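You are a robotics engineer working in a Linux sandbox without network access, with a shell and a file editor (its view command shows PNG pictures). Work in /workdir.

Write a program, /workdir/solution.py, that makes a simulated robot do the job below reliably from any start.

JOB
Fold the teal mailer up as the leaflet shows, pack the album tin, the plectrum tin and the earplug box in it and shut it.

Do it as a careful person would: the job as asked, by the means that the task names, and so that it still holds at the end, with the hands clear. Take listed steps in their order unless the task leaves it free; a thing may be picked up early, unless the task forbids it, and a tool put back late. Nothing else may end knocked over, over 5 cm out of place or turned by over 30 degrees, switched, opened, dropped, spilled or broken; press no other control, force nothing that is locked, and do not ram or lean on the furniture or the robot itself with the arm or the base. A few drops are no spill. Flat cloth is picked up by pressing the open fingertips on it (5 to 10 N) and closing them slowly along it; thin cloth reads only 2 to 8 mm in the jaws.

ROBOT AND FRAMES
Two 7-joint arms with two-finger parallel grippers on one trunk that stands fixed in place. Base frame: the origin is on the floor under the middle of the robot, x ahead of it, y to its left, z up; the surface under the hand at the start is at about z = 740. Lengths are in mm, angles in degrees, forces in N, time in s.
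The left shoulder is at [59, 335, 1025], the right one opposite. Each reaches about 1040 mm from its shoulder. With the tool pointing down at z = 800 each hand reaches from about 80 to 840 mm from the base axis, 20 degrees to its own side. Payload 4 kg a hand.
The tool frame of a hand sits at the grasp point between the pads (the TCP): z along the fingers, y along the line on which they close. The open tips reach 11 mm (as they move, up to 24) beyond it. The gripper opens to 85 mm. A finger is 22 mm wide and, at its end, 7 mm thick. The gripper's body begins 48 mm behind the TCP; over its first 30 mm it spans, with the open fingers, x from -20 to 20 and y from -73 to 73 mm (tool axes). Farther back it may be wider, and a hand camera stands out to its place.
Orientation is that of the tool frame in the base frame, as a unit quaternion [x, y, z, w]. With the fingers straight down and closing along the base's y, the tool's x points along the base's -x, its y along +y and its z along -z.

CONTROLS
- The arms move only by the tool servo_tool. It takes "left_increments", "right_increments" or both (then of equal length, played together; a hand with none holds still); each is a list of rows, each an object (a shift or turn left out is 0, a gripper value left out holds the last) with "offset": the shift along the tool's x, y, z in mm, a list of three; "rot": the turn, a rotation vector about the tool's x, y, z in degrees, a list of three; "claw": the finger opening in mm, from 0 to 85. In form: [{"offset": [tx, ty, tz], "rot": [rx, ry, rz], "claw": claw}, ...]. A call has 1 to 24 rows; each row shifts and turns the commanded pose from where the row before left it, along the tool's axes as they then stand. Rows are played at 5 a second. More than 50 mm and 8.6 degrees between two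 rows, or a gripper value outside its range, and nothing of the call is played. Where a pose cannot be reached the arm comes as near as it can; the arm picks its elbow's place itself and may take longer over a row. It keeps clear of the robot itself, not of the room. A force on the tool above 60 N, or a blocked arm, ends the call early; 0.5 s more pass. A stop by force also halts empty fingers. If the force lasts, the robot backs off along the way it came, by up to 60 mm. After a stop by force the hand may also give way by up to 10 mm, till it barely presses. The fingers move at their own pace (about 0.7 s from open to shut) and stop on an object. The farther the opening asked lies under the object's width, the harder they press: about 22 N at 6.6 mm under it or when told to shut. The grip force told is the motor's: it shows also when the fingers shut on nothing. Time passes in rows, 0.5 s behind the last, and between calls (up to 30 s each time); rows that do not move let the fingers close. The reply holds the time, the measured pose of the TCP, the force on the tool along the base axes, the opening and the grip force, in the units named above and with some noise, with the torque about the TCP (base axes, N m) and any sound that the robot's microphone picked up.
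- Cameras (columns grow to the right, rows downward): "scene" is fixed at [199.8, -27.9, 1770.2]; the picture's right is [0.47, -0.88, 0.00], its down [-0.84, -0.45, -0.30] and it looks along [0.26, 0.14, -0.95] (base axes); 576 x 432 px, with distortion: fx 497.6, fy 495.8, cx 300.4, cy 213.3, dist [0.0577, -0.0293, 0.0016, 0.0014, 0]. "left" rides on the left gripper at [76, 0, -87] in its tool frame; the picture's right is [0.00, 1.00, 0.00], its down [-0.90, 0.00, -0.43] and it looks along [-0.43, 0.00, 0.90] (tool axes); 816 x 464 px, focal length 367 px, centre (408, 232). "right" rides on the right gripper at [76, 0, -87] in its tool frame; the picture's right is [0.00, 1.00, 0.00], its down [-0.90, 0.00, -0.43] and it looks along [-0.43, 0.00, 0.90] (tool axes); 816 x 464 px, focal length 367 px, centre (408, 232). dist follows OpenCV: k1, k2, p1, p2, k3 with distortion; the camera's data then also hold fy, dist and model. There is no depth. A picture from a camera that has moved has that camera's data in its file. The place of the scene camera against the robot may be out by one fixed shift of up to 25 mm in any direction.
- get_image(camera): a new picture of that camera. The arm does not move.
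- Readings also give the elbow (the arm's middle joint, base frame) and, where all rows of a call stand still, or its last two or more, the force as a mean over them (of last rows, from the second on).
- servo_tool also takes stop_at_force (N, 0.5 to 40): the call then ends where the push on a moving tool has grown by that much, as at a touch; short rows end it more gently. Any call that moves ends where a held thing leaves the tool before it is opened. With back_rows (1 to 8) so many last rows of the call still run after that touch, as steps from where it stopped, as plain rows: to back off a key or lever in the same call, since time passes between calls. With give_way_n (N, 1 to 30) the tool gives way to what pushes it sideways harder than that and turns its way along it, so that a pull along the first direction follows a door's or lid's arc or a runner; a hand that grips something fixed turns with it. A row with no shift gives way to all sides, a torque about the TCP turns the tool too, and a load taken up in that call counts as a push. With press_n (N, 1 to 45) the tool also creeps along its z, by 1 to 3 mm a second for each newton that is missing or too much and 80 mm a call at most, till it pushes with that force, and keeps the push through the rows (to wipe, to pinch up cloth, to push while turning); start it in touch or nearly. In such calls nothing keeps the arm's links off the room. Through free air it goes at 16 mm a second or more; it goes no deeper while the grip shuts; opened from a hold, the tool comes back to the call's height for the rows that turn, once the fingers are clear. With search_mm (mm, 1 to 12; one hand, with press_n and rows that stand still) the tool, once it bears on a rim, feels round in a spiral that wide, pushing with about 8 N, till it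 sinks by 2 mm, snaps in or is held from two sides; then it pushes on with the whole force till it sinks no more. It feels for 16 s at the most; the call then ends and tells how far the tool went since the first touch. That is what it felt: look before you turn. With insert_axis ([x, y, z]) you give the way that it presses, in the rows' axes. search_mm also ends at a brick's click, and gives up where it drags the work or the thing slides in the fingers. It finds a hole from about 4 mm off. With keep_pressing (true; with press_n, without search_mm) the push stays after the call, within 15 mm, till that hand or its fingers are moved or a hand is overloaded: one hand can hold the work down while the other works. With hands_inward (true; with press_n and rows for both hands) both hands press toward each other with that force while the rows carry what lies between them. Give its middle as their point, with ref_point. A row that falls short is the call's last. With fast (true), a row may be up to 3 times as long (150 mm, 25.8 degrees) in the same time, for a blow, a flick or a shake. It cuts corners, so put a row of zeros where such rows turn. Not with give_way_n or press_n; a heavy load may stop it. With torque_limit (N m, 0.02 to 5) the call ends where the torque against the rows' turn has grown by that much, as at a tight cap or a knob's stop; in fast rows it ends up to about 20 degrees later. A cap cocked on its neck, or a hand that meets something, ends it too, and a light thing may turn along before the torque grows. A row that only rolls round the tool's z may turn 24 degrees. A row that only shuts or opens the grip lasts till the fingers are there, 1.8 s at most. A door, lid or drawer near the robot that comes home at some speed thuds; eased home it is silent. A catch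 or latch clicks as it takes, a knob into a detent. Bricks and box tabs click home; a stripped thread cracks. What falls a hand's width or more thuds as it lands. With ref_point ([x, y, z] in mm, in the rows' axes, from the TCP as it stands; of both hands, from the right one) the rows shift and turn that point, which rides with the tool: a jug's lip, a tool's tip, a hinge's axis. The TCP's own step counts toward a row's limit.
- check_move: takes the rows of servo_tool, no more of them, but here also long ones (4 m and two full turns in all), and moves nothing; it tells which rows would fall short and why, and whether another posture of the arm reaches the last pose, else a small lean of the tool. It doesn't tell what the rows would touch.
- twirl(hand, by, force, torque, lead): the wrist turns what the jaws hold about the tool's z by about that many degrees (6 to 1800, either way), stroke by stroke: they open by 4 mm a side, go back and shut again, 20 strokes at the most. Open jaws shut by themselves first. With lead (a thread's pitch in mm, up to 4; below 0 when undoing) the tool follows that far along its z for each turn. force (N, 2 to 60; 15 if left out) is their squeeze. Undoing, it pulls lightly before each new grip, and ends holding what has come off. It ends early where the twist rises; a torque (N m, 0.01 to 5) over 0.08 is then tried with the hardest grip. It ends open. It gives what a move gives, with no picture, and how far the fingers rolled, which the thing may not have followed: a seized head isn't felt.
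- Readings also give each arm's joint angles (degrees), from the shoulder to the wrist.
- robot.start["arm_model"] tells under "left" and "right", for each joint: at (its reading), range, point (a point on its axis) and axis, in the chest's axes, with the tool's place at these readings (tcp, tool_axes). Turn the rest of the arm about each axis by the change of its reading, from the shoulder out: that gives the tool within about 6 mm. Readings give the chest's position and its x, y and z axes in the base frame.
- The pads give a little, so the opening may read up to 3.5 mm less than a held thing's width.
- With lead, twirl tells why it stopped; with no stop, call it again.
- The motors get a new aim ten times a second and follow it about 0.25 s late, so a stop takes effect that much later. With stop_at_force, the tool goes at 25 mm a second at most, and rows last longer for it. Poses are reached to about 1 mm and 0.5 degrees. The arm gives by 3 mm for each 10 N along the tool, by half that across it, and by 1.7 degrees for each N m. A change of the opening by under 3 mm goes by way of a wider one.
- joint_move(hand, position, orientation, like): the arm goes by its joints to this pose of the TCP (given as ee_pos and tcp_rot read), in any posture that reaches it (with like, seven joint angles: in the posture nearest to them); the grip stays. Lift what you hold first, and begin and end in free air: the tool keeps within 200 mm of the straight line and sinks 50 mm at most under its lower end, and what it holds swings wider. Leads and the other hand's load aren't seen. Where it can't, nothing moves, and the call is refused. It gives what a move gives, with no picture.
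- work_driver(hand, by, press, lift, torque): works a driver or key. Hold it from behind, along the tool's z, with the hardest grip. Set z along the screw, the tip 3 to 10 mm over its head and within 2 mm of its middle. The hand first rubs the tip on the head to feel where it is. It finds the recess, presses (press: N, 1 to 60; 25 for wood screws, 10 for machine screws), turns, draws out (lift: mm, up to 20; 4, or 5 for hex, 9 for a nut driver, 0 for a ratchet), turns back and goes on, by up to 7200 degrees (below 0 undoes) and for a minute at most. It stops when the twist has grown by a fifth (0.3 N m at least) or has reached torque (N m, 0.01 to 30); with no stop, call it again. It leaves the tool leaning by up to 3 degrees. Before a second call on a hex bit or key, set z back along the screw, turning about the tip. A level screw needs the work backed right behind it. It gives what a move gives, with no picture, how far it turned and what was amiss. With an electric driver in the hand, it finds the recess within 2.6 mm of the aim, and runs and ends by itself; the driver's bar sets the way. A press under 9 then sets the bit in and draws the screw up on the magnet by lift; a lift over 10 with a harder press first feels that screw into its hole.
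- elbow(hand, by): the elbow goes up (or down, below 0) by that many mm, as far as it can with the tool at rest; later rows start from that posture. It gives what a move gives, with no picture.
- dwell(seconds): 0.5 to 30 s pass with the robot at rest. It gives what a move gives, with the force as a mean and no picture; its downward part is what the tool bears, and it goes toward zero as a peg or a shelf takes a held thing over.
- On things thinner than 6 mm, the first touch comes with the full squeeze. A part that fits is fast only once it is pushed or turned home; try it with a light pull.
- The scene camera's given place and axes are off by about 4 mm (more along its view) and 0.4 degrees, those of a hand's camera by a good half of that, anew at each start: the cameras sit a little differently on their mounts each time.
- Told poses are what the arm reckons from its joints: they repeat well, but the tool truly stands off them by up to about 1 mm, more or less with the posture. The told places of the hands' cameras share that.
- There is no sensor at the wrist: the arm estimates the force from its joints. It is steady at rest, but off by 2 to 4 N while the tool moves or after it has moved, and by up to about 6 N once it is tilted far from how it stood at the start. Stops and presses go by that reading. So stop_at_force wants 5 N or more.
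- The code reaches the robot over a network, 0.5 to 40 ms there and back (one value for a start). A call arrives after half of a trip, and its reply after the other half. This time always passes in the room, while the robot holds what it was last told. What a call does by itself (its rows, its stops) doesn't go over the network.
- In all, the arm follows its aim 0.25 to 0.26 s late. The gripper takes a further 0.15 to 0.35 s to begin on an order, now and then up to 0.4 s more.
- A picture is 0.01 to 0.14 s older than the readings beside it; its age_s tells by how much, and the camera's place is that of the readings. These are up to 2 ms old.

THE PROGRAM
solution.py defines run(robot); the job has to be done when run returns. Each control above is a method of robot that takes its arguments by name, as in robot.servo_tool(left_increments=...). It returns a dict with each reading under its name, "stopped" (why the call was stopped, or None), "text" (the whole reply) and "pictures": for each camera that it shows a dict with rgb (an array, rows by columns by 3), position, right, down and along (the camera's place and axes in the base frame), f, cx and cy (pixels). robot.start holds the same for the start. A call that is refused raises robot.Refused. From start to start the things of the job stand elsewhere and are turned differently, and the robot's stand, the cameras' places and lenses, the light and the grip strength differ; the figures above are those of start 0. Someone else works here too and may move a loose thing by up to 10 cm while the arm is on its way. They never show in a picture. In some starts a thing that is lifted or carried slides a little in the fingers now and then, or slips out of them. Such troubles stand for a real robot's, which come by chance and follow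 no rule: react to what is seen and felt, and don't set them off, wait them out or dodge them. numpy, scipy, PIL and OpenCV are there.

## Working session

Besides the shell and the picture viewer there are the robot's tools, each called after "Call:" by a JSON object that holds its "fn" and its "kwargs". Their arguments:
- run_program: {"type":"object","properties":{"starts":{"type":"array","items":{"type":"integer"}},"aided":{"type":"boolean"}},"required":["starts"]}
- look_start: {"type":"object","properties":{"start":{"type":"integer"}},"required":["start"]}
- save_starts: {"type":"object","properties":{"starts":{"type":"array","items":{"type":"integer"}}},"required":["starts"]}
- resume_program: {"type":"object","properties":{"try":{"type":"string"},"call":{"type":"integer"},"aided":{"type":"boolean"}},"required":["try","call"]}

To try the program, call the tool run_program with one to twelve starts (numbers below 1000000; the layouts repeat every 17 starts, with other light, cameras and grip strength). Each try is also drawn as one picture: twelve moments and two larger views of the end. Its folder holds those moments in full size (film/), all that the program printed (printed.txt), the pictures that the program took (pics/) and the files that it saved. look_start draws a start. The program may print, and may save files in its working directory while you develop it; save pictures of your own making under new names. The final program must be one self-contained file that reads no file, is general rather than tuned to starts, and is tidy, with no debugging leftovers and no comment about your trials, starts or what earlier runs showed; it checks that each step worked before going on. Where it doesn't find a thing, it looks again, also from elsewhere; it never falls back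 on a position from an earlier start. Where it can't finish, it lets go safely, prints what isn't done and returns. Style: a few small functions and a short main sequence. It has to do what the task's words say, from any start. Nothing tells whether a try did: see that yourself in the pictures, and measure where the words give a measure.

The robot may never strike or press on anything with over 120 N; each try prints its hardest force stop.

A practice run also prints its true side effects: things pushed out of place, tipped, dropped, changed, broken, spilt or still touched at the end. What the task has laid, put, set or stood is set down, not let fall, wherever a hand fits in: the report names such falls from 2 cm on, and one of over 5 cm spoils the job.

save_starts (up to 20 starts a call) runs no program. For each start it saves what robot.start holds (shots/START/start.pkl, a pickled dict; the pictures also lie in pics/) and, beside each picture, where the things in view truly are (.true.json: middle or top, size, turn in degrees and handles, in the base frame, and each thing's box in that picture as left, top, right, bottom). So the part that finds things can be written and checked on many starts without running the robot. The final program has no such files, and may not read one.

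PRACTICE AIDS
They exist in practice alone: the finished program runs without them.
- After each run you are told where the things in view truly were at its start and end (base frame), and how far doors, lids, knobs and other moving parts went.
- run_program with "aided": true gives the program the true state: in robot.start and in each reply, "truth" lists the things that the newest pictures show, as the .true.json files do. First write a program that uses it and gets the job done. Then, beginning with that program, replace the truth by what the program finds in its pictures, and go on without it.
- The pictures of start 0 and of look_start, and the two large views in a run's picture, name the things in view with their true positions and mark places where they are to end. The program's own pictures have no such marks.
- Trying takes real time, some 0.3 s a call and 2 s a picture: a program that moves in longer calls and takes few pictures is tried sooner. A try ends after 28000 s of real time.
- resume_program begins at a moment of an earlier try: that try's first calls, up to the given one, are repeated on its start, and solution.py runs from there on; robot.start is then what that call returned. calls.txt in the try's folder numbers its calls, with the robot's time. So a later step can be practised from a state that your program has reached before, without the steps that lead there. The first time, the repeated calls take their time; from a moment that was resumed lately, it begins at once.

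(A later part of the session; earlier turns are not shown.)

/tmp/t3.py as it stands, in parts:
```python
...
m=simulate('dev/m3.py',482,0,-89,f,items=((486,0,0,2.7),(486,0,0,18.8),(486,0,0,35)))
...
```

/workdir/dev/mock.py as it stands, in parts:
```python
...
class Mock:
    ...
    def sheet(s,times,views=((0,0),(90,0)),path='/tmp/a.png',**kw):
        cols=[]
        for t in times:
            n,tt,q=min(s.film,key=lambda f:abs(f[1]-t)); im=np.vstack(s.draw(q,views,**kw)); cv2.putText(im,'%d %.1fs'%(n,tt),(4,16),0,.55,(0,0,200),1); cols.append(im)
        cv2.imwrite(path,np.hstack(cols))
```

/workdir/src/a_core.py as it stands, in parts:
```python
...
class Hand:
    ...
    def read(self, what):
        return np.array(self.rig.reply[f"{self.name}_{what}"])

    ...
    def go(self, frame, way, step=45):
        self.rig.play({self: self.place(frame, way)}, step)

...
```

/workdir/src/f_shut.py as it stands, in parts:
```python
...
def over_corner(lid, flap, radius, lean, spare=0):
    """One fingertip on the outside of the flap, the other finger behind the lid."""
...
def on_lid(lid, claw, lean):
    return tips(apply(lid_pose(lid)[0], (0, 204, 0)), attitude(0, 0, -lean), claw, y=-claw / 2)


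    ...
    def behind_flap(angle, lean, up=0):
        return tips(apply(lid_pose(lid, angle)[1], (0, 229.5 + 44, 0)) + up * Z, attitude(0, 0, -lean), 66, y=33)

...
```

```bash
cd /workdir && cat src/e_pack.py src/f_shut.py dev/aid.py dev/m1.py dev/m3.py dev/build.py
```

```text
# ---------------------------------------------------------------- packing

ITEMS = {"album tin": (82, 50), "plectrum tin": (60, 36), "earplug box": (66, 42)}
ITEM_HEIGHT = 16


def over_item(height, width, claw, lean=0):
    """The fingers either side of an item whose X axis points to the hand's camera."""
    return tips((0, 0, height - 5), attitude(0, lean), width)[0], claw


def pick(hand, item, width, lean=0):
    def way(*stops):
        return {hand: [(item @ T, claw) for T, claw in (over_item(z, width, claw, lean) for z, claw in stops)]}

    wide = min(85, width + 28)
    hand.rig.play(way((90, wide), (15, wide), (0, wide), (0, wide), (0, width), (0, width - 6), (0, width - 6)))
    hand.rig.play(way((8, width - 6), (110, width - 6)), step=25)


def put(hand, item, width, lean=0):
    def way(*stops):
        return {hand: [(item @ T, claw) for T, claw in (over_item(z, width, claw, lean) for z, claw in stops)]}

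    hand.rig.play(way((110, hand.claw)), step=30)
    hand.rig.play(way((12, hand.claw), (3, hand.claw), (-1, hand.claw)), step=20)
    hand.rig.play(way((-1, width + 7), (-1, width + 7), (-1, width + 7), (5, width + 7), (120, width + 7)), step=25)


# ---------------------------------------------------------------- shutting

def lid_pose(lid, flap=0):
    """The poses of the lid and of its flap, the lid leaning forward from upright by so much."""
    poses = panel_poses(np.eye(4), {"back": 90, "lid": lid, "flap": flap})
    return poses["lid"], poses["flap"]


def crease_flap(hand, frame, lid, flap):
    def on_flap(lid, flap, claw, x=38):
        return lid_pose(lid, flap)[1] @ tips((x, 269, CARD / 2), attitude(270, 90))[0] @ turn(Z, 180), claw

    hand.go(frame, [on_flap(lid, flap, 70, 150), on_flap(lid, flap, 70)] + [on_flap(lid, flap, 0)] * 4)
    hand.go(frame, [on_flap(8, flap, 0)] * 4 + [on_flap(-12, a, 0) for a in np.linspace(flap, 106, 14)])
    hand.rig.wait(2)
    hand.go(frame, [on_flap(-12, a, 0) for a in (95, 85, 75, 62)] + [on_flap(-12, 62, 50)] * 3 + [on_flap(-12, 62, 50, 170)])


def fold_wing(hand, frame, lid):
    """Push a wing round with one finger, then squeeze it against the lid with the other finger behind that."""
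    def behind(angle, gap=0, out=0):
        c, s = np.cos(np.radians(angle)), np.sin(np.radians(angle))
        offset = gap + 1.3 + 3.5 * s + 8 * max(c, 0)
        claw = 70 if angle < 100 else 42 * s + np.interp(angle, (100, 140), (25, 3))
        T, _ = tips((42 * c + offset * s + out, offset * c - 42 * s, 36), attitude(180, 76), claw, y=-claw / 2)
        return shift(72.1, 54, 72.3) @ turn(X, lid) @ T, claw

    hand.go(frame, [behind(0, 20, 70), behind(0, 20)] + [behind(a) for a in (*np.linspace(0, 160, 17), 160)])
    hand.rig.wait(4)
    hand.go(frame, [behind(a) for a in (145, 130, 115, 100, 90)] + [behind(90, 80)])


def pin_ridge(hand, frame):
    att = attitude(180, 58)
    hand.go(frame, [tips((x, -8, z), att, 50, x=-11) for x, z in ((130, 130), (83, 88), (82, 76), (84, 69), (85.5, 63))])


def over_corner(lid, flap, radius, lean, spare=0):
    """One fingertip on the outside of the flap, the other finger behind the lid."""
    lid_T, flap_T = lid_pose(lid, flap)
    front, att = apply(flap_T, (0, 229.5 + radius, 0)), attitude(0, 0, -lean)
    span, across = apply(lid_T, (0, 229.5, 0)) - front, -att[:3, 1]
    claw = max(span @ lid_T[:3, 2] / (across @ lid_T[:3, 2]), span @ across) + spare
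    return tips(front, att, claw, y=claw / 2)


def on_lid(lid, claw, lean):
    return tips(apply(lid_pose(lid)[0], (0, 204, 0)), attitude(0, 0, -lean), claw, y=-claw / 2)


def shut_lid(hand, frame, lid, flap):
    def behind_flap(angle, lean, up=0):
        return tips(apply(lid_pose(lid, angle)[1], (0, 229.5 + 44, 0)) + up * Z, attitude(0, 0, -lean), 66, y=33)

    hand.go(frame, [behind_flap(flap - 15, 0, 45), behind_flap(flap - 15, 0)])
    for way in ([behind_flap(70, -4), behind_flap(90, -8), behind_flap(106, -12)], [over_corner(lid, 106, 44, -12)] * 3, [over_corner(5, 106, 44, -6), over_corner(20, 108, 43, 0)], [over_corner(40, 112, 42, 12)], [over_corner(50, 114, 40, 20)], [over_corner(56, 114, 39, 22), over_corner(62, 113, 37, 24)],
                [over_corner(72, 108, 24, 24)], [on_lid(73, 60, 20), on_lid(74, 60, 15)], [on_lid(82, 60, 8), on_lid(88, 60, 0)], [on_lid(93, 60, 0)]):
        hand.go(frame, way, step=10)
    hand.rig.wait(8)
    hand.go(frame, [on_lid(88, 60, 0), on_lid(80, 60, 0), (shift(0, 0, 100) @ on_lid(80, 60, 0)[0], 60)], step=15)

# ================= practice only: logging and true state
import pickle, sys
LOG = sys.stdout if 'MOCK' in globals() else open('log.txt', 'w')
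def log(*a):
    print(*[' '.join('%.1f' % v for v in x).join('[]') if isinstance(x, np.ndarray) else '%.1f' % x if isinstance(x, float) else x for x in a], file=LOG, flush=True)
TRUE_NAMES = {'front wall': 'front', 'back wall': 'back', 'lid': 'lid', 'tuck flap': 'flap'}
for _s in ('left', 'right'):
    TRUE_NAMES.update({f'{_s} {a}': f'{_s} {b}' for a, b in {'front ear': 'front ear', 'back ear': 'back ear', 'lid wing': 'wing', 'outer wall': 'wall', 'wall top': 'top', 'inner wall': 'inner'}.items()})
SHORT = {n: n if ' ' not in n else n[0].upper() + {'front ear': 'fe', 'back ear': 'be'}.get(n.split(' ', 1)[1], n.split()[1]) for n in PANELS}
def true_state(reply):
    if 'mock' in reply:
        T, folds, items = reply['mock']
        return on_table(*T[:2, 3], heading(T)), folds, items, np.degrees(np.arccos(min(1, T[2, 2])))
    things = {t['name']: t for t in reply.get('truth') or []}
    if 'teal mailer' not in things: return None, {TRUE_NAMES[n[12:]]: t['now'] for n, t in things.items() if n[12:] in TRUE_NAMES}, {}, 0
    parts = {TRUE_NAMES[n[12:]]: t for n, t in things.items() if n[12:] in TRUE_NAMES}
    folds = {n: t['now'] for n, t in parts.items()}
    m = things['teal mailer']; a = [0j]; b = [complex(*m['centre'][:2])]; poses = panel_poses(np.eye(4), folds)
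    for n, t in parts.items():
        p = PANELS[n][0]
        while p in folds: p = PANELS[p][0]
        if p != 'floor': continue
        y = {'front ear': -90.2, 'back ear': 90.2, 'wing': 175.9}.get(n.split(' ', 1)[-1], PANELS[n][1][1])
        a.append(complex(*apply(poses[n], (PANELS[n][1][0], y, 1.3))[:2])); b.append(complex(*t['pivot'][:2]))
    a, b = np.array(a), np.array(b); q = np.sum((b - b.mean()) * np.conj(a - a.mean())) + 3300 * np.exp(1j * np.radians(m['yaw'])); q /= abs(q); o = b.mean() - q * a.mean()
    items = {n: shift(t['centre']) @ turn(Z, t['yaw']) @ turn(X, t['tilt']) for n, t in things.items() if n in ('album tin', 'plectrum tin', 'earplug box')}
    return on_table(o.real, o.imag, np.degrees(np.angle(q))), folds, items, m['tilt']
_call = Rig.call
HIST = []; SEEN = {}
def logged(self, control, **kw):
    r = _call(self, control, **kw); F, folds, items, tilt = true_state(r)
    box = getattr(self, 'box', None)
    HIST.append({'n': CALL0 + len(HIST) + 1, 'control': control, 'reply': {k: v for k, v in r.items() if k != 'pictures'}, 'aim': {h.name: (h.aim.tolist(), float(h.claw)) for h in self.hands},
                 'pic': {c: {k: v for k, v in p.items()} for c, p in (r.get('pictures') or {}).items()} if control == 'get_image' else None,
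                 'box': None if box is None else (box.frame.tolist(), {k: float(v) for k, v in box.folds.items()}), 'extra': dev_extra(self)})
    out = [HIST[-1]['n'], '%.0fs' % r['clock'], next(f.f_code.co_name for f in iter_frames() if f.f_code.co_name not in ('logged', 'play', 'go', 'nudge', 'wait', '<genexpr>', '<listcomp>', 'iter_frames'))]
    G = F if F is not None else box.frame if box is not None else np.eye(4)
    for h in self.hands:
        if h.name + '_increments' in kw or kw.get('hand') == h.name:
            w = float(h.read('gripper_width'))
            out += [h.name[0].upper(), apply(np.linalg.inv(G) @ h.pose(), (0, 0, tip_reach(w))), 'e', G[:3, :3].T @ (h.pose() - h.aim)[:3, 3], 'w', w]
            if 'mock' not in r: out += ['F', G[:3, :3].T @ h.read('wrist_force')]
    if F is not None:
        now = np.array([*F[:2, 3], heading(F), tilt])
        if np.abs(now - SEEN.get('pose', 0)).max() > .8: out += ['BOX', now]; SEEN['pose'] = now
    for n, a in folds.items():
        if abs(a - SEEN.get(n, 0)) > 1.5: out.append('%s=%.0f' % (SHORT[n], a)); SEEN[n] = a
    out += [l[:170] for l in r['text'].split('\n') if l and not l.startswith(('left_', 'right_', 'chest', 'clock', 'taken')) and 'joints allow' not in l and 'mean' not in l]
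    out += ['{%s %.0f}' % kv for kv in r.get('notes', {}).items() if kv[0][0] == '!' or ('pad' not in kv[0] and 'finger' not in kv[0] and kv[1] > .05)]
    if len(out) > 3: log(*out)
    return r
def dev_extra(rig): return {h.name: h.mount.tolist() for h in rig.hands if hasattr(h, 'mount')}
def iter_frames():
    f = sys._getframe()
    while f: yield f; f = f.f_back
Rig.call = logged
CALL0 = 0
def dump():
    if 'MOCK' not in globals(): pickle.dump(HIST, open('hist.pkl', 'wb'))
RESUME = None
class TrueBox:
    def __init__(s, rig): s.rig = rig; s.frame = np.eye(4); s.folds = {}; s.update()
    def update(s):
        F, folds, s.items, _ = true_state(s.rig.reply); s.folds.update(folds)
        if F is not None: s.frame = F
    def look(s, *cams):
        for c in cams: s.rig.call('get_image', camera=getattr(c, 'name', c)); s.update()
        s.update()
VAR = 0
def V(*a): return a[min(VAR, len(a) - 1)]
def dev_start(robot, Box=TrueBox):
    global VAR
    if not RESUME and 'pictures' in robot.start: VAR = {559: 1, 469: 2, 386: 3, 471: 4}.get(int(robot.start['pictures']['scene']['f']), 0)
    rig = Rig(robot); rig.box = box = Box(rig)
    if RESUME:
        for h in rig.hands: h.aim, h.claw = np.array(RESUME['aim'][h.name][0]), RESUME['aim'][h.name][1]
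        if RESUME['box']: box.frame, box.folds = np.array(RESUME['box'][0]), dict(RESUME['box'][1])
    return rig, box
def run(robot):
    import traceback
    try: main(robot)
    except Exception: log(traceback.format_exc()[-700:])
    dump()
def probe(rig, hand, tag=''):
    f = true_state(rig.reply)[1]; s = hand.name
    if all(f'{s} {k}' in f for k in ('wall', 'top', 'inner')):
        log('    ', tag, *[float(f[f'{s} {k}']) for k in ('wall', 'top', 'inner')], 'tab', apply(panel_poses(np.eye(4), f)[s + ' inner'], (hand.sign * 233.5, 0, 1.3))[[0, 2]], 'grip', rig.reply.get(s + '_grip_force'), f.get('front'), f.get('back'))
def unhold(L, frame): L.nudge(8*Z); L.nudge(0*Z, 60); L.nudge(frame[:3,:3] @ (-130, 0, 40)); L.rig.play({L: park(L, frame)})
def facing(T):
    return T @ turn(Z, 180) if abs(wrap(heading(T) - 190)) > 90 else T
def main(robot):
    rig, box = dev_start(robot); R, L = rig.right, rig.left
    items = dict(box.items)
    for h in rig.hands:
        T = shift(480, -230 * h.sign, 1000) @ attitude(180)
        rig.call('joint_move', hand=h.name, position=T[:3, 3].tolist(), orientation=Rotation.from_matrix(T[:3, :3]).as_quat().tolist(), like=[-10, 25, -38, 82, 15, 78, 150]); h.aim = T
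    for name, spot in (('album tin', (570, 390)), ('plectrum tin', (680, 340))):
        pick(L, facing(items[name]), ITEMS[name][1]); items[name] = on_table(*spot, 180) @ shift(0, 0, 8); put(L, items[name], ITEMS[name][1])
    slide(rig, [box.frame, on_table(380, -50, -90)], ((-1,1),(1,-1)))
    rig.play({L: park(L, box.frame)})
    R.go(box.frame, [(shift(0,100,250)@attitude(c), 54) for c in (200, 90)])
    box.look(R, L)
    raise_back(rig, box, on_table(480, 0, -90))
    rig.play({h: park(h, box.frame) for h in rig.hands})
    box.look(R, L)
    raise_front(rig, box)
    for hand in (R, L):
        rig.play({h: park(h, box.frame) for h in rig.hands})
        box.look(L, R)
        hold_back(L, box.frame, 82) if hand is R else pin_side(R, box.frame, 80, 74)
        box.look(hand)
        for end in (-1, 1): fold_ear(hand, box.frame, end)
        for end in (1, -1)[hand is R:]: set_upright(hand, box.frame, end)
        rig.play({hand: park(hand, box.frame)})
        if hand is R and VAR == 2: unhold(L, box.frame); box.look(L); pin_floor(L, box.frame)
        box.look(hand)
        raise_side(hand, box.frame)
        if hand is R and VAR == 2: rig.play({L: park(L, box.frame)}); box.look(L); hold_back(L, box.frame, 82)
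        box.look(hand)
        roll_side(hand, box.frame)
        hand.nudge(0*Z, 30); lift_off(hand, 110)
        if hand is R: unhold(L, box.frame)
        else: lift_off(R, 110)
    rig.play({h: park(h, box.frame) for h in rig.hands})
    box.look(L, R, 'scene')
    for k, (name, (_, width)) in enumerate(ITEMS.items()):
        hand = L if items[name][1, 3] > 0 else R
        item = facing(items[name])
        rig.play({hand: [(item @ over_item(170, width, 85)[0], 85)]})
        box.look(hand); item = facing(box.items.get(name, item))
        pick(hand, item, width, 8)
        rig.play({hand: hand.place(box.frame, [(shift(210, 0, 170) @ attitude(270), hand.claw)])}, 30)
        put(hand, box.frame @ shift(0, 4, CARD + 8 + 16 * k) @ turn(Z, -90), width, 8)
        rig.play({hand: park(hand, box.frame)})
    box.look(L, R, 'scene')
def lid_of(box): return box.folds.get('back', 88) - 90 + box.folds.get('lid', -20)
def closing(rig, box):
    R, L = rig.right, rig.left
    hold_side(R, box.frame); box.look(L)
    crease_flap(L, box.frame, lid_of(box), 0)
    box.look(L)
    fold_wing(L, box.frame, lid_of(box))
    R.nudge(8 * Z); R.nudge(0 * Z, 45); R.nudge(90 * Z)
    rig.play({h: park(h, box.frame) for h in rig.hands})
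    box.look(L, R)
    hold_side(L, box.frame); box.look(R)
    fold_wing(R, box.frame, lid_of(box))
    L.nudge(8 * Z); L.nudge(0 * Z, 45); L.nudge(90 * Z)
    rig.play({h: park(h, box.frame) for h in rig.hands})
    box.look(L, R)
    pin_ridge(L, box.frame); box.look(R)
    R.go(box.frame, [(shift(150, 0, 290) @ attitude(c), 62) for c in (120, 10)])
    shut_lid(R, box.frame, lid_of(box), box.folds['flap'])
    lift_off(L); R.go(box.frame, [(shift(150, 0, 230) @ attitude(120), 60)])
    rig.play({h: park(h, box.frame) for h in rig.hands})
    rig.wait(5)
    box.look(L, R, 'scene')
def main(robot):
    rig, box = dev_start(robot); R, L = rig.right, rig.left
    rig.play({h: park(h, box.frame) for h in rig.hands})
    closing(rig, box)
"""build.py main.py [try call] : solution.py = src parts + aid + dev main"""
import sys,glob,pickle,os
os.chdir('/workdir')
def source(main):
    return ''.join(open(f).read() for f in sorted(glob.glob('src/*.py')))+open('dev/aid.py').read()+open(main).read()
if __name__=='__main__':
    s=source(sys.argv[1])
    if len(sys.argv)>2:
        d=(glob.glob('runs/'+sys.argv[2]) or glob.glob('runs/%03d_*'%int(sys.argv[2])))[0]; n=int(sys.argv[3]); h=next(h for h in pickle.load(open(d+'/hist.pkl','rb')) if h['n']==n)
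        s+='\nCALL0=%d\nRESUME=%r\n'%(n,{k:h[k] for k in ('aim','box','extra')}); print(os.path.basename(d),n)
    open('solution.py','w').write(s); compile(s,'s','exec')
```

```bash
cd /workdir && cat dev/mock.py dev/sim.py dev/mk.sh dev/last.sh dev/lg.sh dev/tab.py dev/ortho.py dev/mont.py; cat /tmp/t3.py; cat /tmp/t1.py
```

```text
"""Rough offline stand-in, built from my own measurements, for clearance checks."""
import sys; sys.path.insert(0,'/workdir/dev')
import numpy as np, mujoco, cv2, copy
from scipy.spatial.transform import Rotation as Rot
from scipy.spatial import ConvexHull
from kin import ARM
exec(open('/workdir/src/a_core.py').read())
def v(*a): return ' '.join('%.6f'%(x/1000) for x in np.hstack(a))
def bar(n,p,q,hx,hy,extra=''):
    p,q=np.array(p,float),np.array(q,float); d=q-p; a=np.arctan2(-d[0],d[1])
    return f'<geom name="{n}" class="h" pos="{v(0,(p+q)/2)}" size="{v(hx,hy,np.linalg.norm(d)/2+3)}" euler="{a} 0 0"/>'
def hand_xml(h):
    s=f'<body name="{h}" gravcomp="1"><freejoint name="{h}"/><inertial pos="0 0 0" mass="2" diaginertia=".02 .02 .02"/>'
    B=lambda n,p,z,e='': f'<geom name="{h[0]}.{n}" class="h" pos="{v(p)}" size="{v(z)}" {e}/>'
    s+=B('palm',(0,0,-74),(15,26,26))+B('palm2',(0,0,-85),(18,42,14))+B('cyl',(0,0,-135),(38.5,35),'type="cylinder"')+B('wrist',(0,0,-260),(44,90),'type="cylinder"')
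    s+=B('backbox',(-44,0,-101),(12,16,21))+B('camera',(82,0,-100),(14,14,14),'euler="0 -.445 0"')+B('bracket',(55,0,-115),(20,5,4),'euler="0 -.445 0"')+B('white',(58,0,-151),(24,46,14))
    eq=''
    for k,e in (('a',''),('b','euler="0 0 3.14159265"')):
        n=h[0]+'.'; J=lambda j: f'<joint name="{h}{k}{j}" axis="1 0 0" armature=".003" damping=".05"/><inertial pos="0 0 0" mass=".02" diaginertia="1e-5 1e-5 1e-5"/>'
        s+=f'<body {e}><body pos="{v(0,13.2,-77.5)}" gravcomp="1">{J(1)}{bar(n+"link"+k,(0,0),(37,44),19.5,5.5)}<body pos="{v(0,37,44)}" gravcomp="1">{J(2)}'
        s+=B('pad'+k,(0,-4.45,25.45),(11,3.25,18.75),'rgba=".6 .6 .6 1"')+B('finger'+k,(0,2,19),(8,3.3,19))+bar(n+'foll'+k,(0,3),(18,-6.5),13.5,6.5)+'</body></body>'
        s+=f'<body pos="{v(0,30.6,-83.5)}" gravcomp="1">{J(3)}{bar(n+"drv"+k,(0,0),(31.5,-4),9,7)}{bar(n+"knuckle"+k,(31.5,-4),(37,44),14,6)}</body></body>'
        eq+=f'<joint joint1="{h}{k}2" joint2="{h}{k}1" polycoef="0 -1 0 0 0"/><joint joint1="{h}{k}3" joint2="{h}{k}1"/>'
    eq+=f'<joint joint1="{h}a1" joint2="{h}b1"/>'
    return s+'</body>',eq
LEN={'front':160,'back':160,'lid':144,'flap':134,'ear':65,'wing':95,'wall':108,'top':102,'inner':102}
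ITEMS={'album tin':(82,50),'plectrum tin':(60,36),'earplug box':(66,42)}
def build(limit):
    meshes=''
    def body(n):
        nonlocal meshes
        par,pt,ax,out=PANELS[n]; o=np.array(pt,float); po=np.array(PANELS[par][1]) if par else o
        P=np.array(out)-o
        if n.endswith('top'): P=P*[.8,1]+[np.sign(pt[0])*.7,0]
        meshes+=f'<mesh name="{n}" vertex="{v(*[(x,y,z) for x,y in P for z in (-1.3,1.3)])}"/>'
        s=f'<body name="{n}" pos="{v(o-po,0)}">'+(f'<joint name="{n}" axis="{v(ax*1000)}" range="-1.6 {np.radians(limit)}" armature="2e-5" damping=".002" frictionloss=".003"/>' if par else '<freejoint name="floor"/>')
        s+=f'<geom name="{n}" '+('type="box" size=".0833 .054 .0013"' if n=='floor' else f'type="mesh" mesh="{n}"')+f' density="190" rgba=".2 .6 .6 1"/>'
        if n.endswith('inner'): s+=''.join(f'<geom name="tab{n[0]}{y}" type="box" pos="{v(np.sign(pt[0])*69.3,y,0)}" size="{v(3,9,1.3)}" mass="0" rgba="1 1 1 1"/>' for y in (-28,28))
        return s+''.join(body(c) for c in PANELS if PANELS[c][0]==n)+'</body>'
    b=body('floor'); hl,el=hand_xml('left'); hr,er=hand_xml('right')
    it=''.join(f'<body name="{n}"><freejoint name="{n}"/><geom name="{n}" type="box" size="{v(a/2,c/2,8)}" mass=".04" rgba=".8 .3 .2 1"/></body>' for n,(a,c) in ITEMS.items())
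    return mujoco.MjModel.from_xml_string(f'''<mujoco><compiler angle="radian"/><option timestep=".001" integrator="implicitfast" cone="elliptic" impratio="20"/>
<default><geom friction=".42" solref=".003 1" solimp=".97 .995 .0005"/><equality solref=".003 1" solimp=".99 .999 .001"/><default class="h"><geom type="box" friction=".7" rgba=".3 .3 .3 1" mass="0"/></default></default><asset>{meshes}</asset>
<worldbody><geom name="table" type="plane" pos="0 0 .74" size="2 2 1"/>{b}{hl}{hr}{it}</worldbody><equality>{el}{er}</equality></mujoco>''')
class Refused(Exception): pass
class Mock:
    Refused=Refused
    def __init__(s,x,y,yaw,folds={},items=((450,380,0),(600,380,0),(650,-330,0)),limit=170):
        s.m=m=build(limit); s.d=d=mujoco.MjData(m)
            n=m.geom(g).name
            m.geom_contype[g],m.geom_conaffinity[g]=(2,1) if n[:2]=='l.' else (4,1) if n[:2]=='r.' else (0,6) if n[:4] in ('tabl','tabr') and n!='table' else (1,1)
        def put(n,T): d.joint(n).qpos[:]=np.r_[T[:3,3]/1000,Rot.from_matrix(T[:3,:3]).as_quat(scalar_first=True)]
        s.put=put; put('floor',on_table(x,y,yaw)@shift(0,0,1.3))
        for n,p in zip(ITEMS,items): put(n,on_table(*p[:3])@shift(0,0,8+(p[3] if len(p)>3 else 0)))
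        s.names=[n for n in PANELS if n!='floor']; s.qa=np.array([m.joint(n).qposadr[0] for n in s.names]); s.ji=np.array([m.joint(n).id for n in s.names])
        s.k=np.array([LEN[n.split()[-1]] for n in s.names])*.001
        s.rest=np.array([folds.get(n,0.) for n in s.names],float); d.qpos[s.qa]=np.radians(s.rest); s.peak=abs(s.rest)*2
        s.locked={'left':False,'right':False}
        for h in s.locked:
            if folds.get(h+' inner',0)==90:
                s.locked[h]=True
                for k in ('wall','top','inner'): s.rest[s.names.index(h+' '+k)]=51
        s.aim={};s.claw={};s.w={};s.q={}
        for h,g in (('left',1),('right',-1)):
            s.aim[h]=shift(480,g*250,1030)@attitude(180); put(h,s.aim[h]); s.claw[h]=s.w[h]=85.; s.q[h]=np.array([-10,25,-38,82,15,78,150.])
        mujoco.mj_forward(m,d); s.film=[]; s.notes={}; s.n=0; s.sound=''; s.run({h:(s.aim[h],85) for h in s.aim},.3); s.start=s.reply(); s.verbose=True
    def T(s,n):
        T=shift(s.d.body(n).xpos*1000); T[:3,:3]=s.d.body(n).xmat.reshape(3,3); return T
    def width(s,h):
        a=s.d.joint(h+'a1').qpos[0]; return 2*(13.2+37*np.cos(a)-44*np.sin(a)-7.7)
    def run(s,goals,dur):
        m,d=s.m,s.d; n=max(1,int(round(dur/.01))); a0=dict(s.aim)
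        rv={h:Rot.from_matrix(a0[h][:3,:3].T@g[0][:3,:3]).as_rotvec(degrees=True) for h,g in goals.items()}
        for h,g in goals.items(): s.claw[h]=g[1]
        for i in range(n):
            for h in s.aim:
                if h in goals: s.aim[h]=shift((goals[h][0][:3,3]-a0[h][:3,3])*(i+1)/n)@a0[h]@turn(rv[h],(i+1)/n)
                j=m.joint(h); qa,da=j.qposadr[0],j.dofadr[0]
                R=np.zeros(9); mujoco.mju_quat2Mat(R,d.qpos[qa+3:qa+7]); R=R.reshape(3,3)
                K=np.array([1400,1400,2700]); d.qfrc_applied[da:da+3]=K*(s.aim[h][:3,3]/1000-d.qpos[qa:qa+3])
                d.qfrc_applied[da+3:da+6]=35*cv2.Rodrigues(R.T@s.aim[h][:3,:3])[0].ravel(); m.dof_damping[da:da+6]=np.r_[K,35,35,35]*.08
                s.w[h]+=np.clip((s.claw[h] if s.claw[h]>0 else -7)-s.w[h],-1.3,1.3); ja=m.joint(h+'a1').dofadr[0]
                d.qfrc_applied[ja]=np.clip((s.width(h)-max(s.w[h],-.3 if s.width(h)<.5 else -7))*3.3,-22,22)*.11; m.dof_damping[ja]=1.
            th=np.degrees(d.qpos[s.qa]); s.peak=np.maximum(s.peak,abs(th))
            up=.65*(th-11.6); s.rest=np.where((up>s.rest)&(th>s.rest+11.6),np.maximum(s.rest+(up-s.rest)*.01/3,up-.2*abs(up)),s.rest)
            dn=np.where(th<-11.6,.65*(th+11.6),(th+11.6)*1.3); s.rest=np.where((dn<s.rest)&(th<s.rest-11.6),s.rest+(dn-s.rest)*.01/.5,s.rest)
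            m.qpos_spring[s.qa]=np.radians(s.rest); m.jnt_stiffness[s.ji]=s.k*4.5*11.6/(7.5+.35*np.maximum(s.peak,11.6))*(1+s.peak/500)
            for h,g in (('left',-1),('right',1)):
                b=m.body(h+' inner').id; F=s.T('floor'); p=apply(np.linalg.inv(F)@s.T(h+' inner'),(g*69,0,0))
                if not s.locked[h] and abs(g*p[0]-76.4)<1.2 and p[2]<6: s.locked[h]=True; s.sound+='click '
                if s.locked[h]:
                    for k in ('wall','top','inner'):
                        i_=s.names.index(h+' '+k); m.qpos_spring[s.qa[i_]]=np.pi/2; m.jnt_stiffness[s.ji[i_]]=6
            mujoco.mj_step(m,d,10)
            if i%4==0:
                f=np.zeros(6)
                for c in range(d.ncon):
                    a,b=m.geom(d.contact.geom[c,0]).name,m.geom(d.contact.geom[c,1]).name
                    if '.' in b: a,b=b,a
                    if '.' in a:
                        mujoco.mj_contactForce(m,d,c,f); k=a+'>'+b; s.notes[k]=max(s.notes.get(k,0),f[0])
        for h in goals:
            s.q[h],e,er=ARM[h].ik(s.aim[h][:3,3],s.aim[h][:3,:3],s.q[h],it=12,null=3)
            if e>1.5 or er>1: s.notes['!IK '+h]=max(e,er,s.notes.get('!IK '+h,0))
            lim=np.minimum(s.q[h]-ARM[h].rng[:,0],ARM[h].rng[:,1]-s.q[h])
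            if lim.min()<8: s.notes['!lim %s j%d'%(h,lim.argmin()+1)]=s.q[h][lim.argmin()]
        L=[g for g in range(m.ngeom) if m.geom_contype[g]==2]; R=[g for g in range(m.ngeom) if m.geom_contype[g]==4]
        dd,a,b=min((mujoco.mj_geomDistance(m,d,a,b,.04,None),a,b) for a in L for b in R)
        if dd<.03: k='!near '+m.geom(a).name+' '+m.geom(b).name; s.notes[k]=min(s.notes.get(k,99),dd*1000)
        s.film.append((s.n,d.time,d.qpos.copy()))
    def folds(s): return dict(zip(s.names,np.degrees(s.d.qpos[s.qa])))
    def reply(s):
        r={'stopped':None,'text':s.sound,'clock':s.d.time,'mock':(s.T('floor')@shift(0,0,-1.3),s.folds(),{n:s.T(n) for n in ITEMS}),'notes':s.notes}; s.sound=''; s.notes={}
        for h in s.aim:
            T=s.T(h); r[h+'_ee_pos']=T[:3,3].tolist(); r[h+'_tcp_rot']=Rot.from_matrix(T[:3,:3]).as_quat().tolist(); r[h+'_gripper_width']=s.width(h)
            r[h+'_wrist_force']=((T[:3,3]-s.aim[h][:3,3])*[1.4,1.4,2.7]).tolist(); r[h+'_joint angles']=s.q[h].tolist(); r[h+'_elbow']=ARM[h].fk(s.q[h])[2][3].tolist()
        return r
    def servo_tool(s,left_increments=None,right_increments=None,**kw):
        s.n+=1; rows={h:r for h,r in (('left',left_increments),('right',right_increments)) if r}
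        for i in range(len(list(rows.values())[0])):
            s.run({h:(s.aim[h]@shift(r[i]['offset'])@turn(r[i]['rot'],1),r[i]['claw']) for h,r in rows.items()},.2)
        s.run({},.5); return s.reply()
    def dwell(s,seconds): s.n+=1; s.run({},seconds); return s.reply()
    def get_image(s,camera): s.n+=1; return s.reply()
    def joint_move(s,hand,position,orientation,like=None):
        s.n+=1; T=shift(position); T[:3,:3]=Rot.from_quat(orientation).as_matrix(); s.aim[hand]=T; s.put(hand,T)
        s.q[hand]=ARM[hand].ik(T[:3,3],T[:3,:3],like or s.q[hand])[0]; s.run({},.2); return s.reply()
    def draw(s,qpos,views,size=420,scale=1.1,centre=(0,0,90)):
        m=s.m; d=mujoco.MjData(m); d.qpos[:]=qpos; mujoco.mj_kinematics(m,d); out=[]
        F=shift(d.body('floor').xpos*1000); F[:3,:3]=d.body('floor').xmat.reshape(3,3); F=on_table(*F[:2,3],heading(F))
        for az,el in views:
            V=np.linalg.inv(F@shift(centre)@turn(Z,az)@turn(X,-90-el)); im=np.full((size,size,3),235,np.uint8); zb=np.full((size,size),1e9); U,W=np.meshgrid(np.arange(size),np.arange(size))
            for g in range(1,m.ngeom):
                z=m.geom_size[g]
                if m.geom_type[g]==7: i=m.geom_dataid[g]; P=m.mesh_vert[m.mesh_vertadr[i]:m.mesh_vertadr[i]+m.mesh_vertnum[i]]
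                elif m.geom_type[g]==5: P=np.array([(z[0]*np.cos(a),z[0]*np.sin(a),k*z[1]) for a in np.arange(12)*np.pi/6 for k in (-1,1)])
                else: P=np.array([(a,b,c) for a in (-1,1) for b in (-1,1) for c in (-1,1)])*z
                P=apply(V,(P@d.geom_xmat[g].reshape(3,3).T+d.geom_xpos[g])*1000)*scale+size/2; H=ConvexHull(P)
                for e in np.unique(H.equations.round(3),axis=0):
                    if e[2]>-.02: continue
                    pts=cv2.convexHull(P[abs(P@e[:3]+e[3])<.6][:,:2].round().astype(np.int32)); mk=np.zeros((size,size),np.uint8)
                    if pts is None: continue
                    cv2.fillConvexPoly(mk,pts,1); cv2.polylines(mk,[pts],True,2); dep=-(e[0]*U+e[1]*W+e[3])/e[2]; ok=(mk>0)&(dep<zb)
                    col=m.geom_rgba[g,2::-1]*255*(.6+.6*abs(e[:3]@[.3,.5,.8])); zb[ok]=dep[ok]; im[ok]=np.clip(col,0,255); im[ok&(mk==2)]=col*.4
            if el==0: cv2.line(im,(0,int(size/2+centre[2]*scale)),(size,int(size/2+centre[2]*scale)),(0,0,0))
            out.append(im)
        return out
    def sheet(s,times,views=((0,0),(90,0)),path='/tmp/a.png',**kw):
        cols=[]
        for t in times:
            n,tt,q=min(s.film,key=lambda f:abs(f[1]-t)); im=np.vstack(s.draw(q,views,**kw)); cv2.putText(im,'%d %.1fs'%(n,tt),(4,16),0,.55,(0,0,200),1); cols.append(im)
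        cv2.imwrite(path,np.hstack(cols))
import sys; sys.path.insert(0,'/workdir/dev')
from mock import *
from build import source
def simulate(main,*a,**k):
    m=Mock(*a,**k); g={'MOCK':1}; exec(compile(source(main),'all','exec'),g); g['run'](m); return m
#!/bin/bash
cd /workdir; python3 $1 | cut -c1-250 | sed -E 's/ e \[[^]]*\] w [-0-9.]+//g' | grep -E "=|\{|click|Trace|Err|File|Fail|^ |^#"
#!/bin/bash
# last.sh [n pictures] [cols] [scale]
cd /workdir; D=$(ls -d runs/* | tail -1); date +%T; cut -c1-230 $D/log.txt
[ -n "$1" ] && python3 dev/mont.py /tmp/a.png ${2:-3} ${3:-.7} $(ls $D/pics/*.png | tail -$1)
true
#!/bin/bash
# lg.sh dirpattern [from] [to]
cd /workdir; for D in runs/$1; do echo "== $D"; awk -v a=${2:-0} -v b=${3:-9999} '($1+0>=a && $1+0<=b) || $1+0==0' $D/log.txt | cut -c1-230; done
import sys,pickle,glob
sys.path.insert(0,'/workdir/dev'); MOCK=1
exec(open('/workdir/src/a_core.py').read()); exec(open('/workdir/dev/aid.py').read())
for d in glob.glob('runs/'+sys.argv[1]):
    print(d)
    for h in pickle.load(open(d+'/hist.pkl','rb')):
        F,f,_,_=true_state(h['reply'])
        for s,g in (('right',1),('left',-1)):
            if all(s+k in f for k in (' wall',' top',' inner')) and f[s+' top']+f[s+' inner']>150 and h['n'] in map(int,sys.argv[2:]):
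                p=apply(panel_poses(np.eye(4),f)[s+' inner'],(g*233.5,0,1.3)); print(h['n'],s,f[s+' wall'],f[s+' top'],f[s+' inner'],'tab',p[[0,2]].round(1),{SHORT[k]:v for k,v in f.items() if k in ('back','front',s+' back ear',s+' front ear')},h['reply'][s+'_gripper_width'],h['reply'][s+'_grip_force'])
import cv2,numpy as np,json,sys
def load(f):
    d=json.load(open(f+'.json')); d['rgb']=cv2.imread(f+'.png')[:,:,::-1].copy()
    for k in ('position','right','down','along'): d[k]=np.array(d[k])
    return d
def proj(c,P):
    d=P-c['position']; z=d@c['along']; x=d@c['right']/z; y=d@c['down']/z
    if 'dist' in c:
        k1,k2,p1,p2,k3=c['dist']; r=x*x+y*y; g=1+k1*r+k2*r*r+k3*r**3
        x,y=x*g+2*p1*x*y+p2*(r+2*x*x), y*g+p1*(r+2*y*y)+2*p2*x*y
    return np.stack([c['f']*x+c['cx'],c.get('fy',c['f'])*y+c['cy']],-1)
def ortho(c,o,yaw,xr,yr,s,z=743):
    X,Y=np.meshgrid(np.arange(xr[0],xr[1],1/s),np.arange(yr[1],yr[0],-1/s))
    a=np.radians(yaw); P=np.stack([o[0]+X*np.cos(a)-Y*np.sin(a),o[1]+X*np.sin(a)+Y*np.cos(a),X*0+z],-1)
    uv=proj(c,P).astype(np.float32)-.5
    return cv2.remap(c['rgb'],uv[...,0],uv[...,1],cv2.INTER_CUBIC)
def grid(im,xr,yr,s,st=20):
    im=im[:,:,::-1].copy(); ov=im.copy()
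    for x in range(-(-xr[0]//st)*st,xr[1],st):
        u=int((x-xr[0])*s); cv2.line(ov,(u,0),(u,im.shape[0]),(0,0,255),1); 
    for y in range(-(-yr[0]//st)*st,yr[1],st):
        v=int((yr[1]-y)*s); cv2.line(ov,(0,v),(im.shape[1],v),(0,0,255),1)
    im=cv2.addWeighted(im,.8,ov,.2,0)
    for x in range(-(-xr[0]//st)*st,xr[1],st): cv2.putText(im,str(x),(int((x-xr[0])*s)+2,12),0,.4,(0,0,255))
    for y in range(-(-yr[0]//st)*st,yr[1],st): cv2.putText(im,str(y),(2,int((yr[1]-y)*s)-2),0,.4,(0,0,255))
    return im
import sys,cv2,numpy as np,glob,os
# mont.py out cols scale [rot] files...
out,cols,sc=sys.argv[1],int(sys.argv[2]),float(sys.argv[3]); fs=sys.argv[4:]
rot=False
if fs[0]=='rot': rot=True; fs=fs[1:]
ims=[]
for f in fs:
    im=cv2.imread(f)
    if rot and 'scene' not in f: im=im[::-1,::-1].copy()
    im=cv2.resize(im,None,fx=sc,fy=sc,interpolation=cv2.INTER_CUBIC if sc>1 else cv2.INTER_AREA)
    cv2.putText(im,os.path.basename(f)[:-4],(3,14),0,.5,(0,255,255),1); ims.append(im)
H=max(i.shape[0] for i in ims); W=max(i.shape[1] for i in ims)
rows=(len(ims)+cols-1)//cols
M=np.zeros((rows*H,cols*W,3),np.uint8)
for k,im in enumerate(ims): M[k//cols*H:k//cols*H+im.shape[0],k%cols*W:k%cols*W+im.shape[1]]=im
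cv2.imwrite(out,M)
import sys; sys.path.insert(0,'/workdir/dev')
from sim import *
f={'front':88,'back':88,'lid':-20}
for s in ('left','right'):
    for k in ('wall','top','inner','front ear','back ear'): f[s+' '+k]=90
m=simulate('dev/m3.py',482,0,-89,f,items=((486,0,0,2.7),(486,0,0,18.8),(486,0,0,35)))
import pickle; pickle.dump(m.film,open('/tmp/film.pkl','wb'))
import sys; sys.path.insert(0,'/workdir/dev')
from sim import *
m=simulate('dev/m1.py',429,-82,-85,items=((444,276,-146),(640,145,-165),(663,-289,156)))
```

```bash
cd /workdir && dev/lg.sh 035_start1 60 100 | cut -c1-230; ls runs | tail -20; cat dev/m2.py
```

```text
== runs/035_start1
60 138s fold_ear R [51.6 -26.0 15.8] e [-0.0 0.8 0.2] w 0.0 F [-2.5 0.1 6.0] BOX [482.3 0.1 -89.5 0.0] Rfe=145 front=84
62 144s fold_ear R [161.6 -15.3 45.2] e [-0.1 0.5 -0.4] w 0.0 F [-0.0 -2.4 5.8] Rfe=83
63 149s fold_ear R [50.8 29.1 15.6] e [0.1 0.5 0.1] w 0.0 F [0.7 -2.1 7.0] Rbe=154
64 153s fold_ear BOX [483.2 -0.6 -88.9 0.0]
65 155s fold_ear R [161.0 18.4 45.1] e [-0.1 0.9 -0.4] w 0.0 F [-2.5 -0.9 7.5] Rbe=88
66 158s set_upright R [61.3 -65.7 46.4] e [-1.1 -3.0 1.3] w 0.0 F [2.3 -7.8 8.1] BOX [487.1 -1.9 -87.4 2.0] Lbe=-2 back=90 front=93
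68 161s set_upright R [163.2 -85.8 44.1] e [-1.0 0.4 -0.9] w 0.0 F [-3.2 -0.3 8.3] BOX [484.2 -0.7 -88.8 0.0] back=88
69 163s main R [239.1 -18.4 207.8] e [-0.5 1.4 -0.5] w 0.0 F [-0.4 -0.5 2.0] Lbe=-0 front=88
71 167s pry R [247.9 -0.7 0.6] e [5.9 0.7 0.8] w 53.9 F [11.7 -0.1 6.8]
72 168s pry R [247.2 2.5 5.9] e [6.6 1.3 -1.5] w 53.5 F [11.1 -1.4 3.9] BOX [484.0 1.0 -89.3 0.0] Rinner=4 Rtop=4
73 172s lift_panel R [101.0 1.4 131.6] e [0.2 1.1 -0.8] w 53.9 F [1.3 -1.2 1.1] Rinner=7 Rtop=14 Rwall=79
74 174s raise_side R [38.1 1.1 66.5] e [-0.2 1.0 0.5] w 53.9 F [0.4 -0.1 4.8] Rinner=11 Rtop=94 Rwall=89 Rfe=89 front=86
76 178s raise_side R [234.4 1.7 173.9] e [-0.1 0.7 0.5] w 61.9 F [0.2 -0.6 2.9] Rinner=1
78 182s roll_side R [202.6 -10.2 56.3] e [-0.5 0.8 0.3] w 50.8 F [-1.2 -0.7 5.8] Rtop=52 Rwall=47
79 184s roll_side R [73.0 -9.3 66.7] e [-0.1 1.1 0.7] w 50.8 F [0.2 -2.3 4.5] Rtop=57 Rwall=89
      88.7 57.1 1.7 tab [18.2 115.0] grip 0.5 None 88.2
80 187s roll_side R [68.8 -8.1 14.4] e [0.9 2.0 2.4] w 34.6 F [2.4 -1.8 6.2] Rinner=59 Rwall=90 Rtop=98 Rbe=90
      90.3 97.6 58.9 tab [47.6 4.9] grip 1.9 85.4 88.0
81 190s roll_side R [80.7 -8.7 15.1] e [0.5 1.4 0.2] w 9.1 F [2.2 -1.5 1.9] Rinner=100 Rtop=80 heard: click, click
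      90.0 80.5 99.9 tab [77.0 1.1] grip 26.1 85.5 88.5
82 192s roll_side R [80.3 -9.8 32.3] e [0.3 1.0 -0.4] w 9.4 F [1.0 -2.3 2.8] BOX [484.4 0.6 -89.1 3.0] back=91
83 194s roll_side R [80.4 -9.2 28.6] e [-0.0 -0.5 8.9] w 9.4 F [5.9 -7.6 19.2] BOX [483.3 0.6 -89.6 0.0] back=88
      90.3 81.5 98.8 tab [76.9 1.0] grip 40.3 85.5 88.4
84 195s main R [80.1 -8.8 29.0] e [-0.3 -0.0 8.5] w 30.1 F [0.4 -1.4 4.7] Rinner=98
85 197s lift_off R [79.5 -8.8 144.0] e [-0.5 0.9 0.9] w 84.7 F [-0.3 -1.0 1.4]
86 198s unhold L [-59.8 55.8 45.1] e [-0.1 1.8 1.8] w 2.8 F [0.7 3.0 -0.4]
87 200s unhold L [-65.1 55.5 44.8] e [0.1 0.5 0.6] w 59.8 F [1.6 -0.1 -2.0] Lbe=-6
88 201s unhold L [-194.9 55.2 85.0] e [0.3 0.1 0.8] w 59.8 F [3.3 0.3 -1.8]
89 204s unhold L [-243.2 -17.3 213.6] e [-0.4 0.4 0.6] w 59.8 F [1.3 0.9 0.3]
90 206s main L [-242.6 -17.6 213.4] e [0.1 0.8 0.4] w 59.8 F [0.4 0.1 0.2] R [244.7 -18.6 220.7] e [-0.1 1.0 0.5] w 84.7 F [-1.3 -1.7 3.6]
93 209s pin_side R [72.1 1.2 82.0] e [-2.2 1.3 13.3] w 61.2 F [-0.6 -1.5 35.8] Rtop=94 Rinner=86
95 214s fold_ear L [-51.8 -27.9 16.4] e [-0.5 0.4 0.9] w 0.0 F [1.0 3.1 -1.3] Lfe=149
97 220s fold_ear L [-162.2 -16.3 45.7] e [-0.2 0.4 0.2] w 0.0 F [1.2 0.6 -1.7] Lfe=86
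98 224s fold_ear L [-51.9 29.0 16.8] e [-0.7 0.7 1.2] w 0.0 F [0.1 0.1 -1.1] Lbe=152
100 230s fold_ear L [-162.6 17.9 46.0] e [-0.7 0.9 0.4] w 0.0 F [2.1 2.2 -1.7] Lbe=87
020_start1
021_start1
022_start1
023_start1
024_start1
025_start1
026_start1
027_start1
028_start1
029_start1
031_start1
031_start18
031_start35
032_start35
033_start1
033_start18
033_start35
034_start1
034_start35
035_start1
def unhold(L, frame): L.nudge(8*Z); L.nudge(0*Z, 60); L.nudge(frame[:3,:3] @ (-130, 0, 40)); L.rig.play({L: park(L, frame)})
def facing(T):
    return T @ turn(Z, 180) if abs(wrap(heading(T) - 190)) > 90 else T
def main(robot):
    rig, box = dev_start(robot); R, L = rig.right, rig.left
    items = {n: on_table(*p) @ shift(0,0,8) for n, p in (('album tin', (570, 390, 180)), ('plectrum tin', (680, 340, 180)), ('earplug box', (663, -289, 156)))}
    for hand in (R, L):
        rig.play({h: park(h, box.frame) for h in rig.hands})
        box.look(L, R)
        hold_back(L, box.frame, 82) if hand is R else pin_side(R, box.frame, 80, 74)
        box.look(hand)
        for end in (-1, 1): fold_ear(hand, box.frame, end)
        for end in (1, -1)[hand is R:]: set_upright(hand, box.frame, end)
        rig.play({hand: park(hand, box.frame)})
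        if hand is R and VAR == 2: unhold(L, box.frame); box.look(L); pin_floor(L, box.frame)
        box.look(hand)
        raise_side(hand, box.frame)
        if hand is R and VAR == 2: rig.play({L: park(L, box.frame)}); box.look(L); hold_back(L, box.frame, 82)
        box.look(hand)
        roll_side(hand, box.frame)
        hand.nudge(0*Z, 30); lift_off(hand, 110)
        if hand is R: unhold(L, box.frame)
        else: lift_off(R, 110)
    rig.play({h: park(h, box.frame) for h in rig.hands})
    box.look(L, R, 'scene')
    for k, (name, (_, width)) in enumerate(ITEMS.items()):
        hand = L if items[name][1, 3] > 0 else R
        item = facing(items[name])
        rig.play({hand: [(item @ over_item(170, width, 85)[0], 85)]})
        box.look(hand); item = facing(box.items.get(name, item))
        pick(hand, item, width, 8)
        rig.play({hand: hand.place(box.frame, [(shift(210, 0, 170) @ attitude(270), hand.claw)])}, 30)
        put(hand, box.frame @ shift(0, 4, CARD + 8 + 16 * k) @ turn(Z, -90), width, 8)
        rig.play({hand: park(hand, box.frame)})
    box.look(L, R, 'scene')
```

```bash
cd /workdir && python3 - <<'E'
import re
s=open('src/f_shut.py').read()
old=s[s.index("    for way in ([behind_flap(70"):s.index("        hand.go(frame, way, step=10)")]
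new='''    for way in ([behind_flap(70, -4), behind_flap(90, -8), behind_flap(106, -12)], [over_corner(lid, 112, 44, -12)] * 3, [over_corner(5, 116, 44, -6), over_corner(20, 118, 44, 0)], [over_corner(40, 121, 44, 12)], [over_corner(50, 123, 43, 20)], [over_corner(56, 123, 41, 22), over_corner(61, 123, 38, 24)], [over_corner(66, 120, 32, 24)],
                [over_corner(72, 110, 22, 24)], [on_lid(73, 60, 20), on_lid(74, 60, 15)], [on_lid(82, 60, 8), on_lid(88, 60, 0)], [on_lid(93, 60, 0)]):
'''
open('src/f_shut.py','w').write(s.replace(old,new))
E
time dev/mk.sh /tmp/t3.py
```

```text
1 2s main L [-245.5 -20.0 220.3] R [245.5 -20.0 220.3] BOX [482.0 -0.0 -89.0 0.0] front=88 back=86 lid=-21 Rfe=90 Rbe=90 Rwall=90 Rtop=90 Rinner=90 Lfe=90 Lbe=90 Lwall=90 Ltop=90 Linner=90
5 15s crease_flap L [-37.4 34.9 172.9] back=80 lid=6 flap=98 {!lim left j7 167}
7 20s crease_flap L [-173.0 45.7 199.9] BOX [482.0 0.0 -89.0 0.0] back=88 lid=-5 flap=52
9 26s fold_wing L [-48.8 42.4 110.1] BOX [483.4 -3.1 -89.5 0.9] back=91 lid=-7 Lwing=132
10 27s fold_wing L [-41.8 49.5 109.3] BOX [482.9 -3.9 -89.6 1.0] lid=-9 Lwing=154
11 31s fold_wing BOX [482.9 -1.4 -89.1 0.7] Lwing=157
12 33s fold_wing L [-156.9 50.7 108.9] BOX [483.3 0.0 -89.0 0.0] back=88 lid=-5 Lwing=89
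21 46s fold_wing R [59.0 45.5 109.8] BOX [482.1 -0.9 -87.8 1.9] back=91 lid=1 Rwing=114
22 48s fold_wing R [38.6 49.7 109.3] BOX [482.4 -0.0 -87.6 1.7] lid=-8 Rwing=155
24 54s fold_wing R [156.8 51.7 108.9] BOX [482.0 -1.2 -88.1 0.0] back=88 lid=-5 Rwing=89
36 72s shut_lid R [0.2 54.4 165.1] back=83 lid=8 flap=97
37 73s shut_lid R [0.2 43.8 162.9] back=78 lid=17
38 74s shut_lid R [-0.2 10.0 140.9] BOX [480.4 -0.8 -89.7 0.0] lid=39 flap=100
39 76s shut_lid R [-0.3 -7.6 117.9] lid=60 flap=96
40 77s shut_lid R [-0.3 -13.2 105.9] lid=69
41 78s shut_lid R [-0.4 -17.7 94.9] lid=77 flap=94
42 78s shut_lid R [-0.4 -21.8 93.0] back=80
43 79s shut_lid R [-0.4 -28.5 95.1] back=88 lid=69 flap=102
44 80s shut_lid R [-0.1 -44.4 91.0] front=77 lid=73 flap=90
45 81s shut_lid R [-0.0 -53.7 77.4] back=91 lid=86
46 82s shut_lid R [-0.0 -53.9 70.9] lid=91 flap=88
47 90s shut_lid front=87
real	0m23.353s
user	0m23.088s
sys	0m0.088s
```

```bash
cd /workdir && cat >> /tmp/t3.py <<'E'
m.sheet([70.5,72,74.3,75.6,77.6],views=((90,0),),size=380,scale=1.3,centre=(0,0,125))
E
dev/mk.sh /tmp/t3.py >/dev/null; python3 /tmp/t3.py | sed -n '/^3[3-9]/p' | cut -c1-250
```

```text
33 67s closing R [150.1 0.0 271.8] e [-0.0 0.0 -0.0] w 62.0
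34 68s closing R [150.1 0.0 271.8] e [-0.0 0.0 -0.0] w 62.0
35 70s shut_lid R [0.2 78.7 214.9] e [0.0 -0.0 0.0] w 66.0
36 72s shut_lid R [0.2 54.4 165.1] e [0.0 -0.6 1.5] w 66.5 back=83 lid=8 flap=97
37 73s shut_lid R [0.2 43.8 162.9] e [0.0 -0.7 1.4] w 43.2 back=78 lid=17
38 74s shut_lid R [-0.2 10.0 140.9] e [0.4 -1.1 2.1] w 44.7 BOX [480.4 -0.8 -89.7 0.0] lid=39 flap=100
39 76s shut_lid R [-0.3 -7.6 117.9] e [0.1 -2.2 1.9] w 46.2 lid=60 flap=96
```

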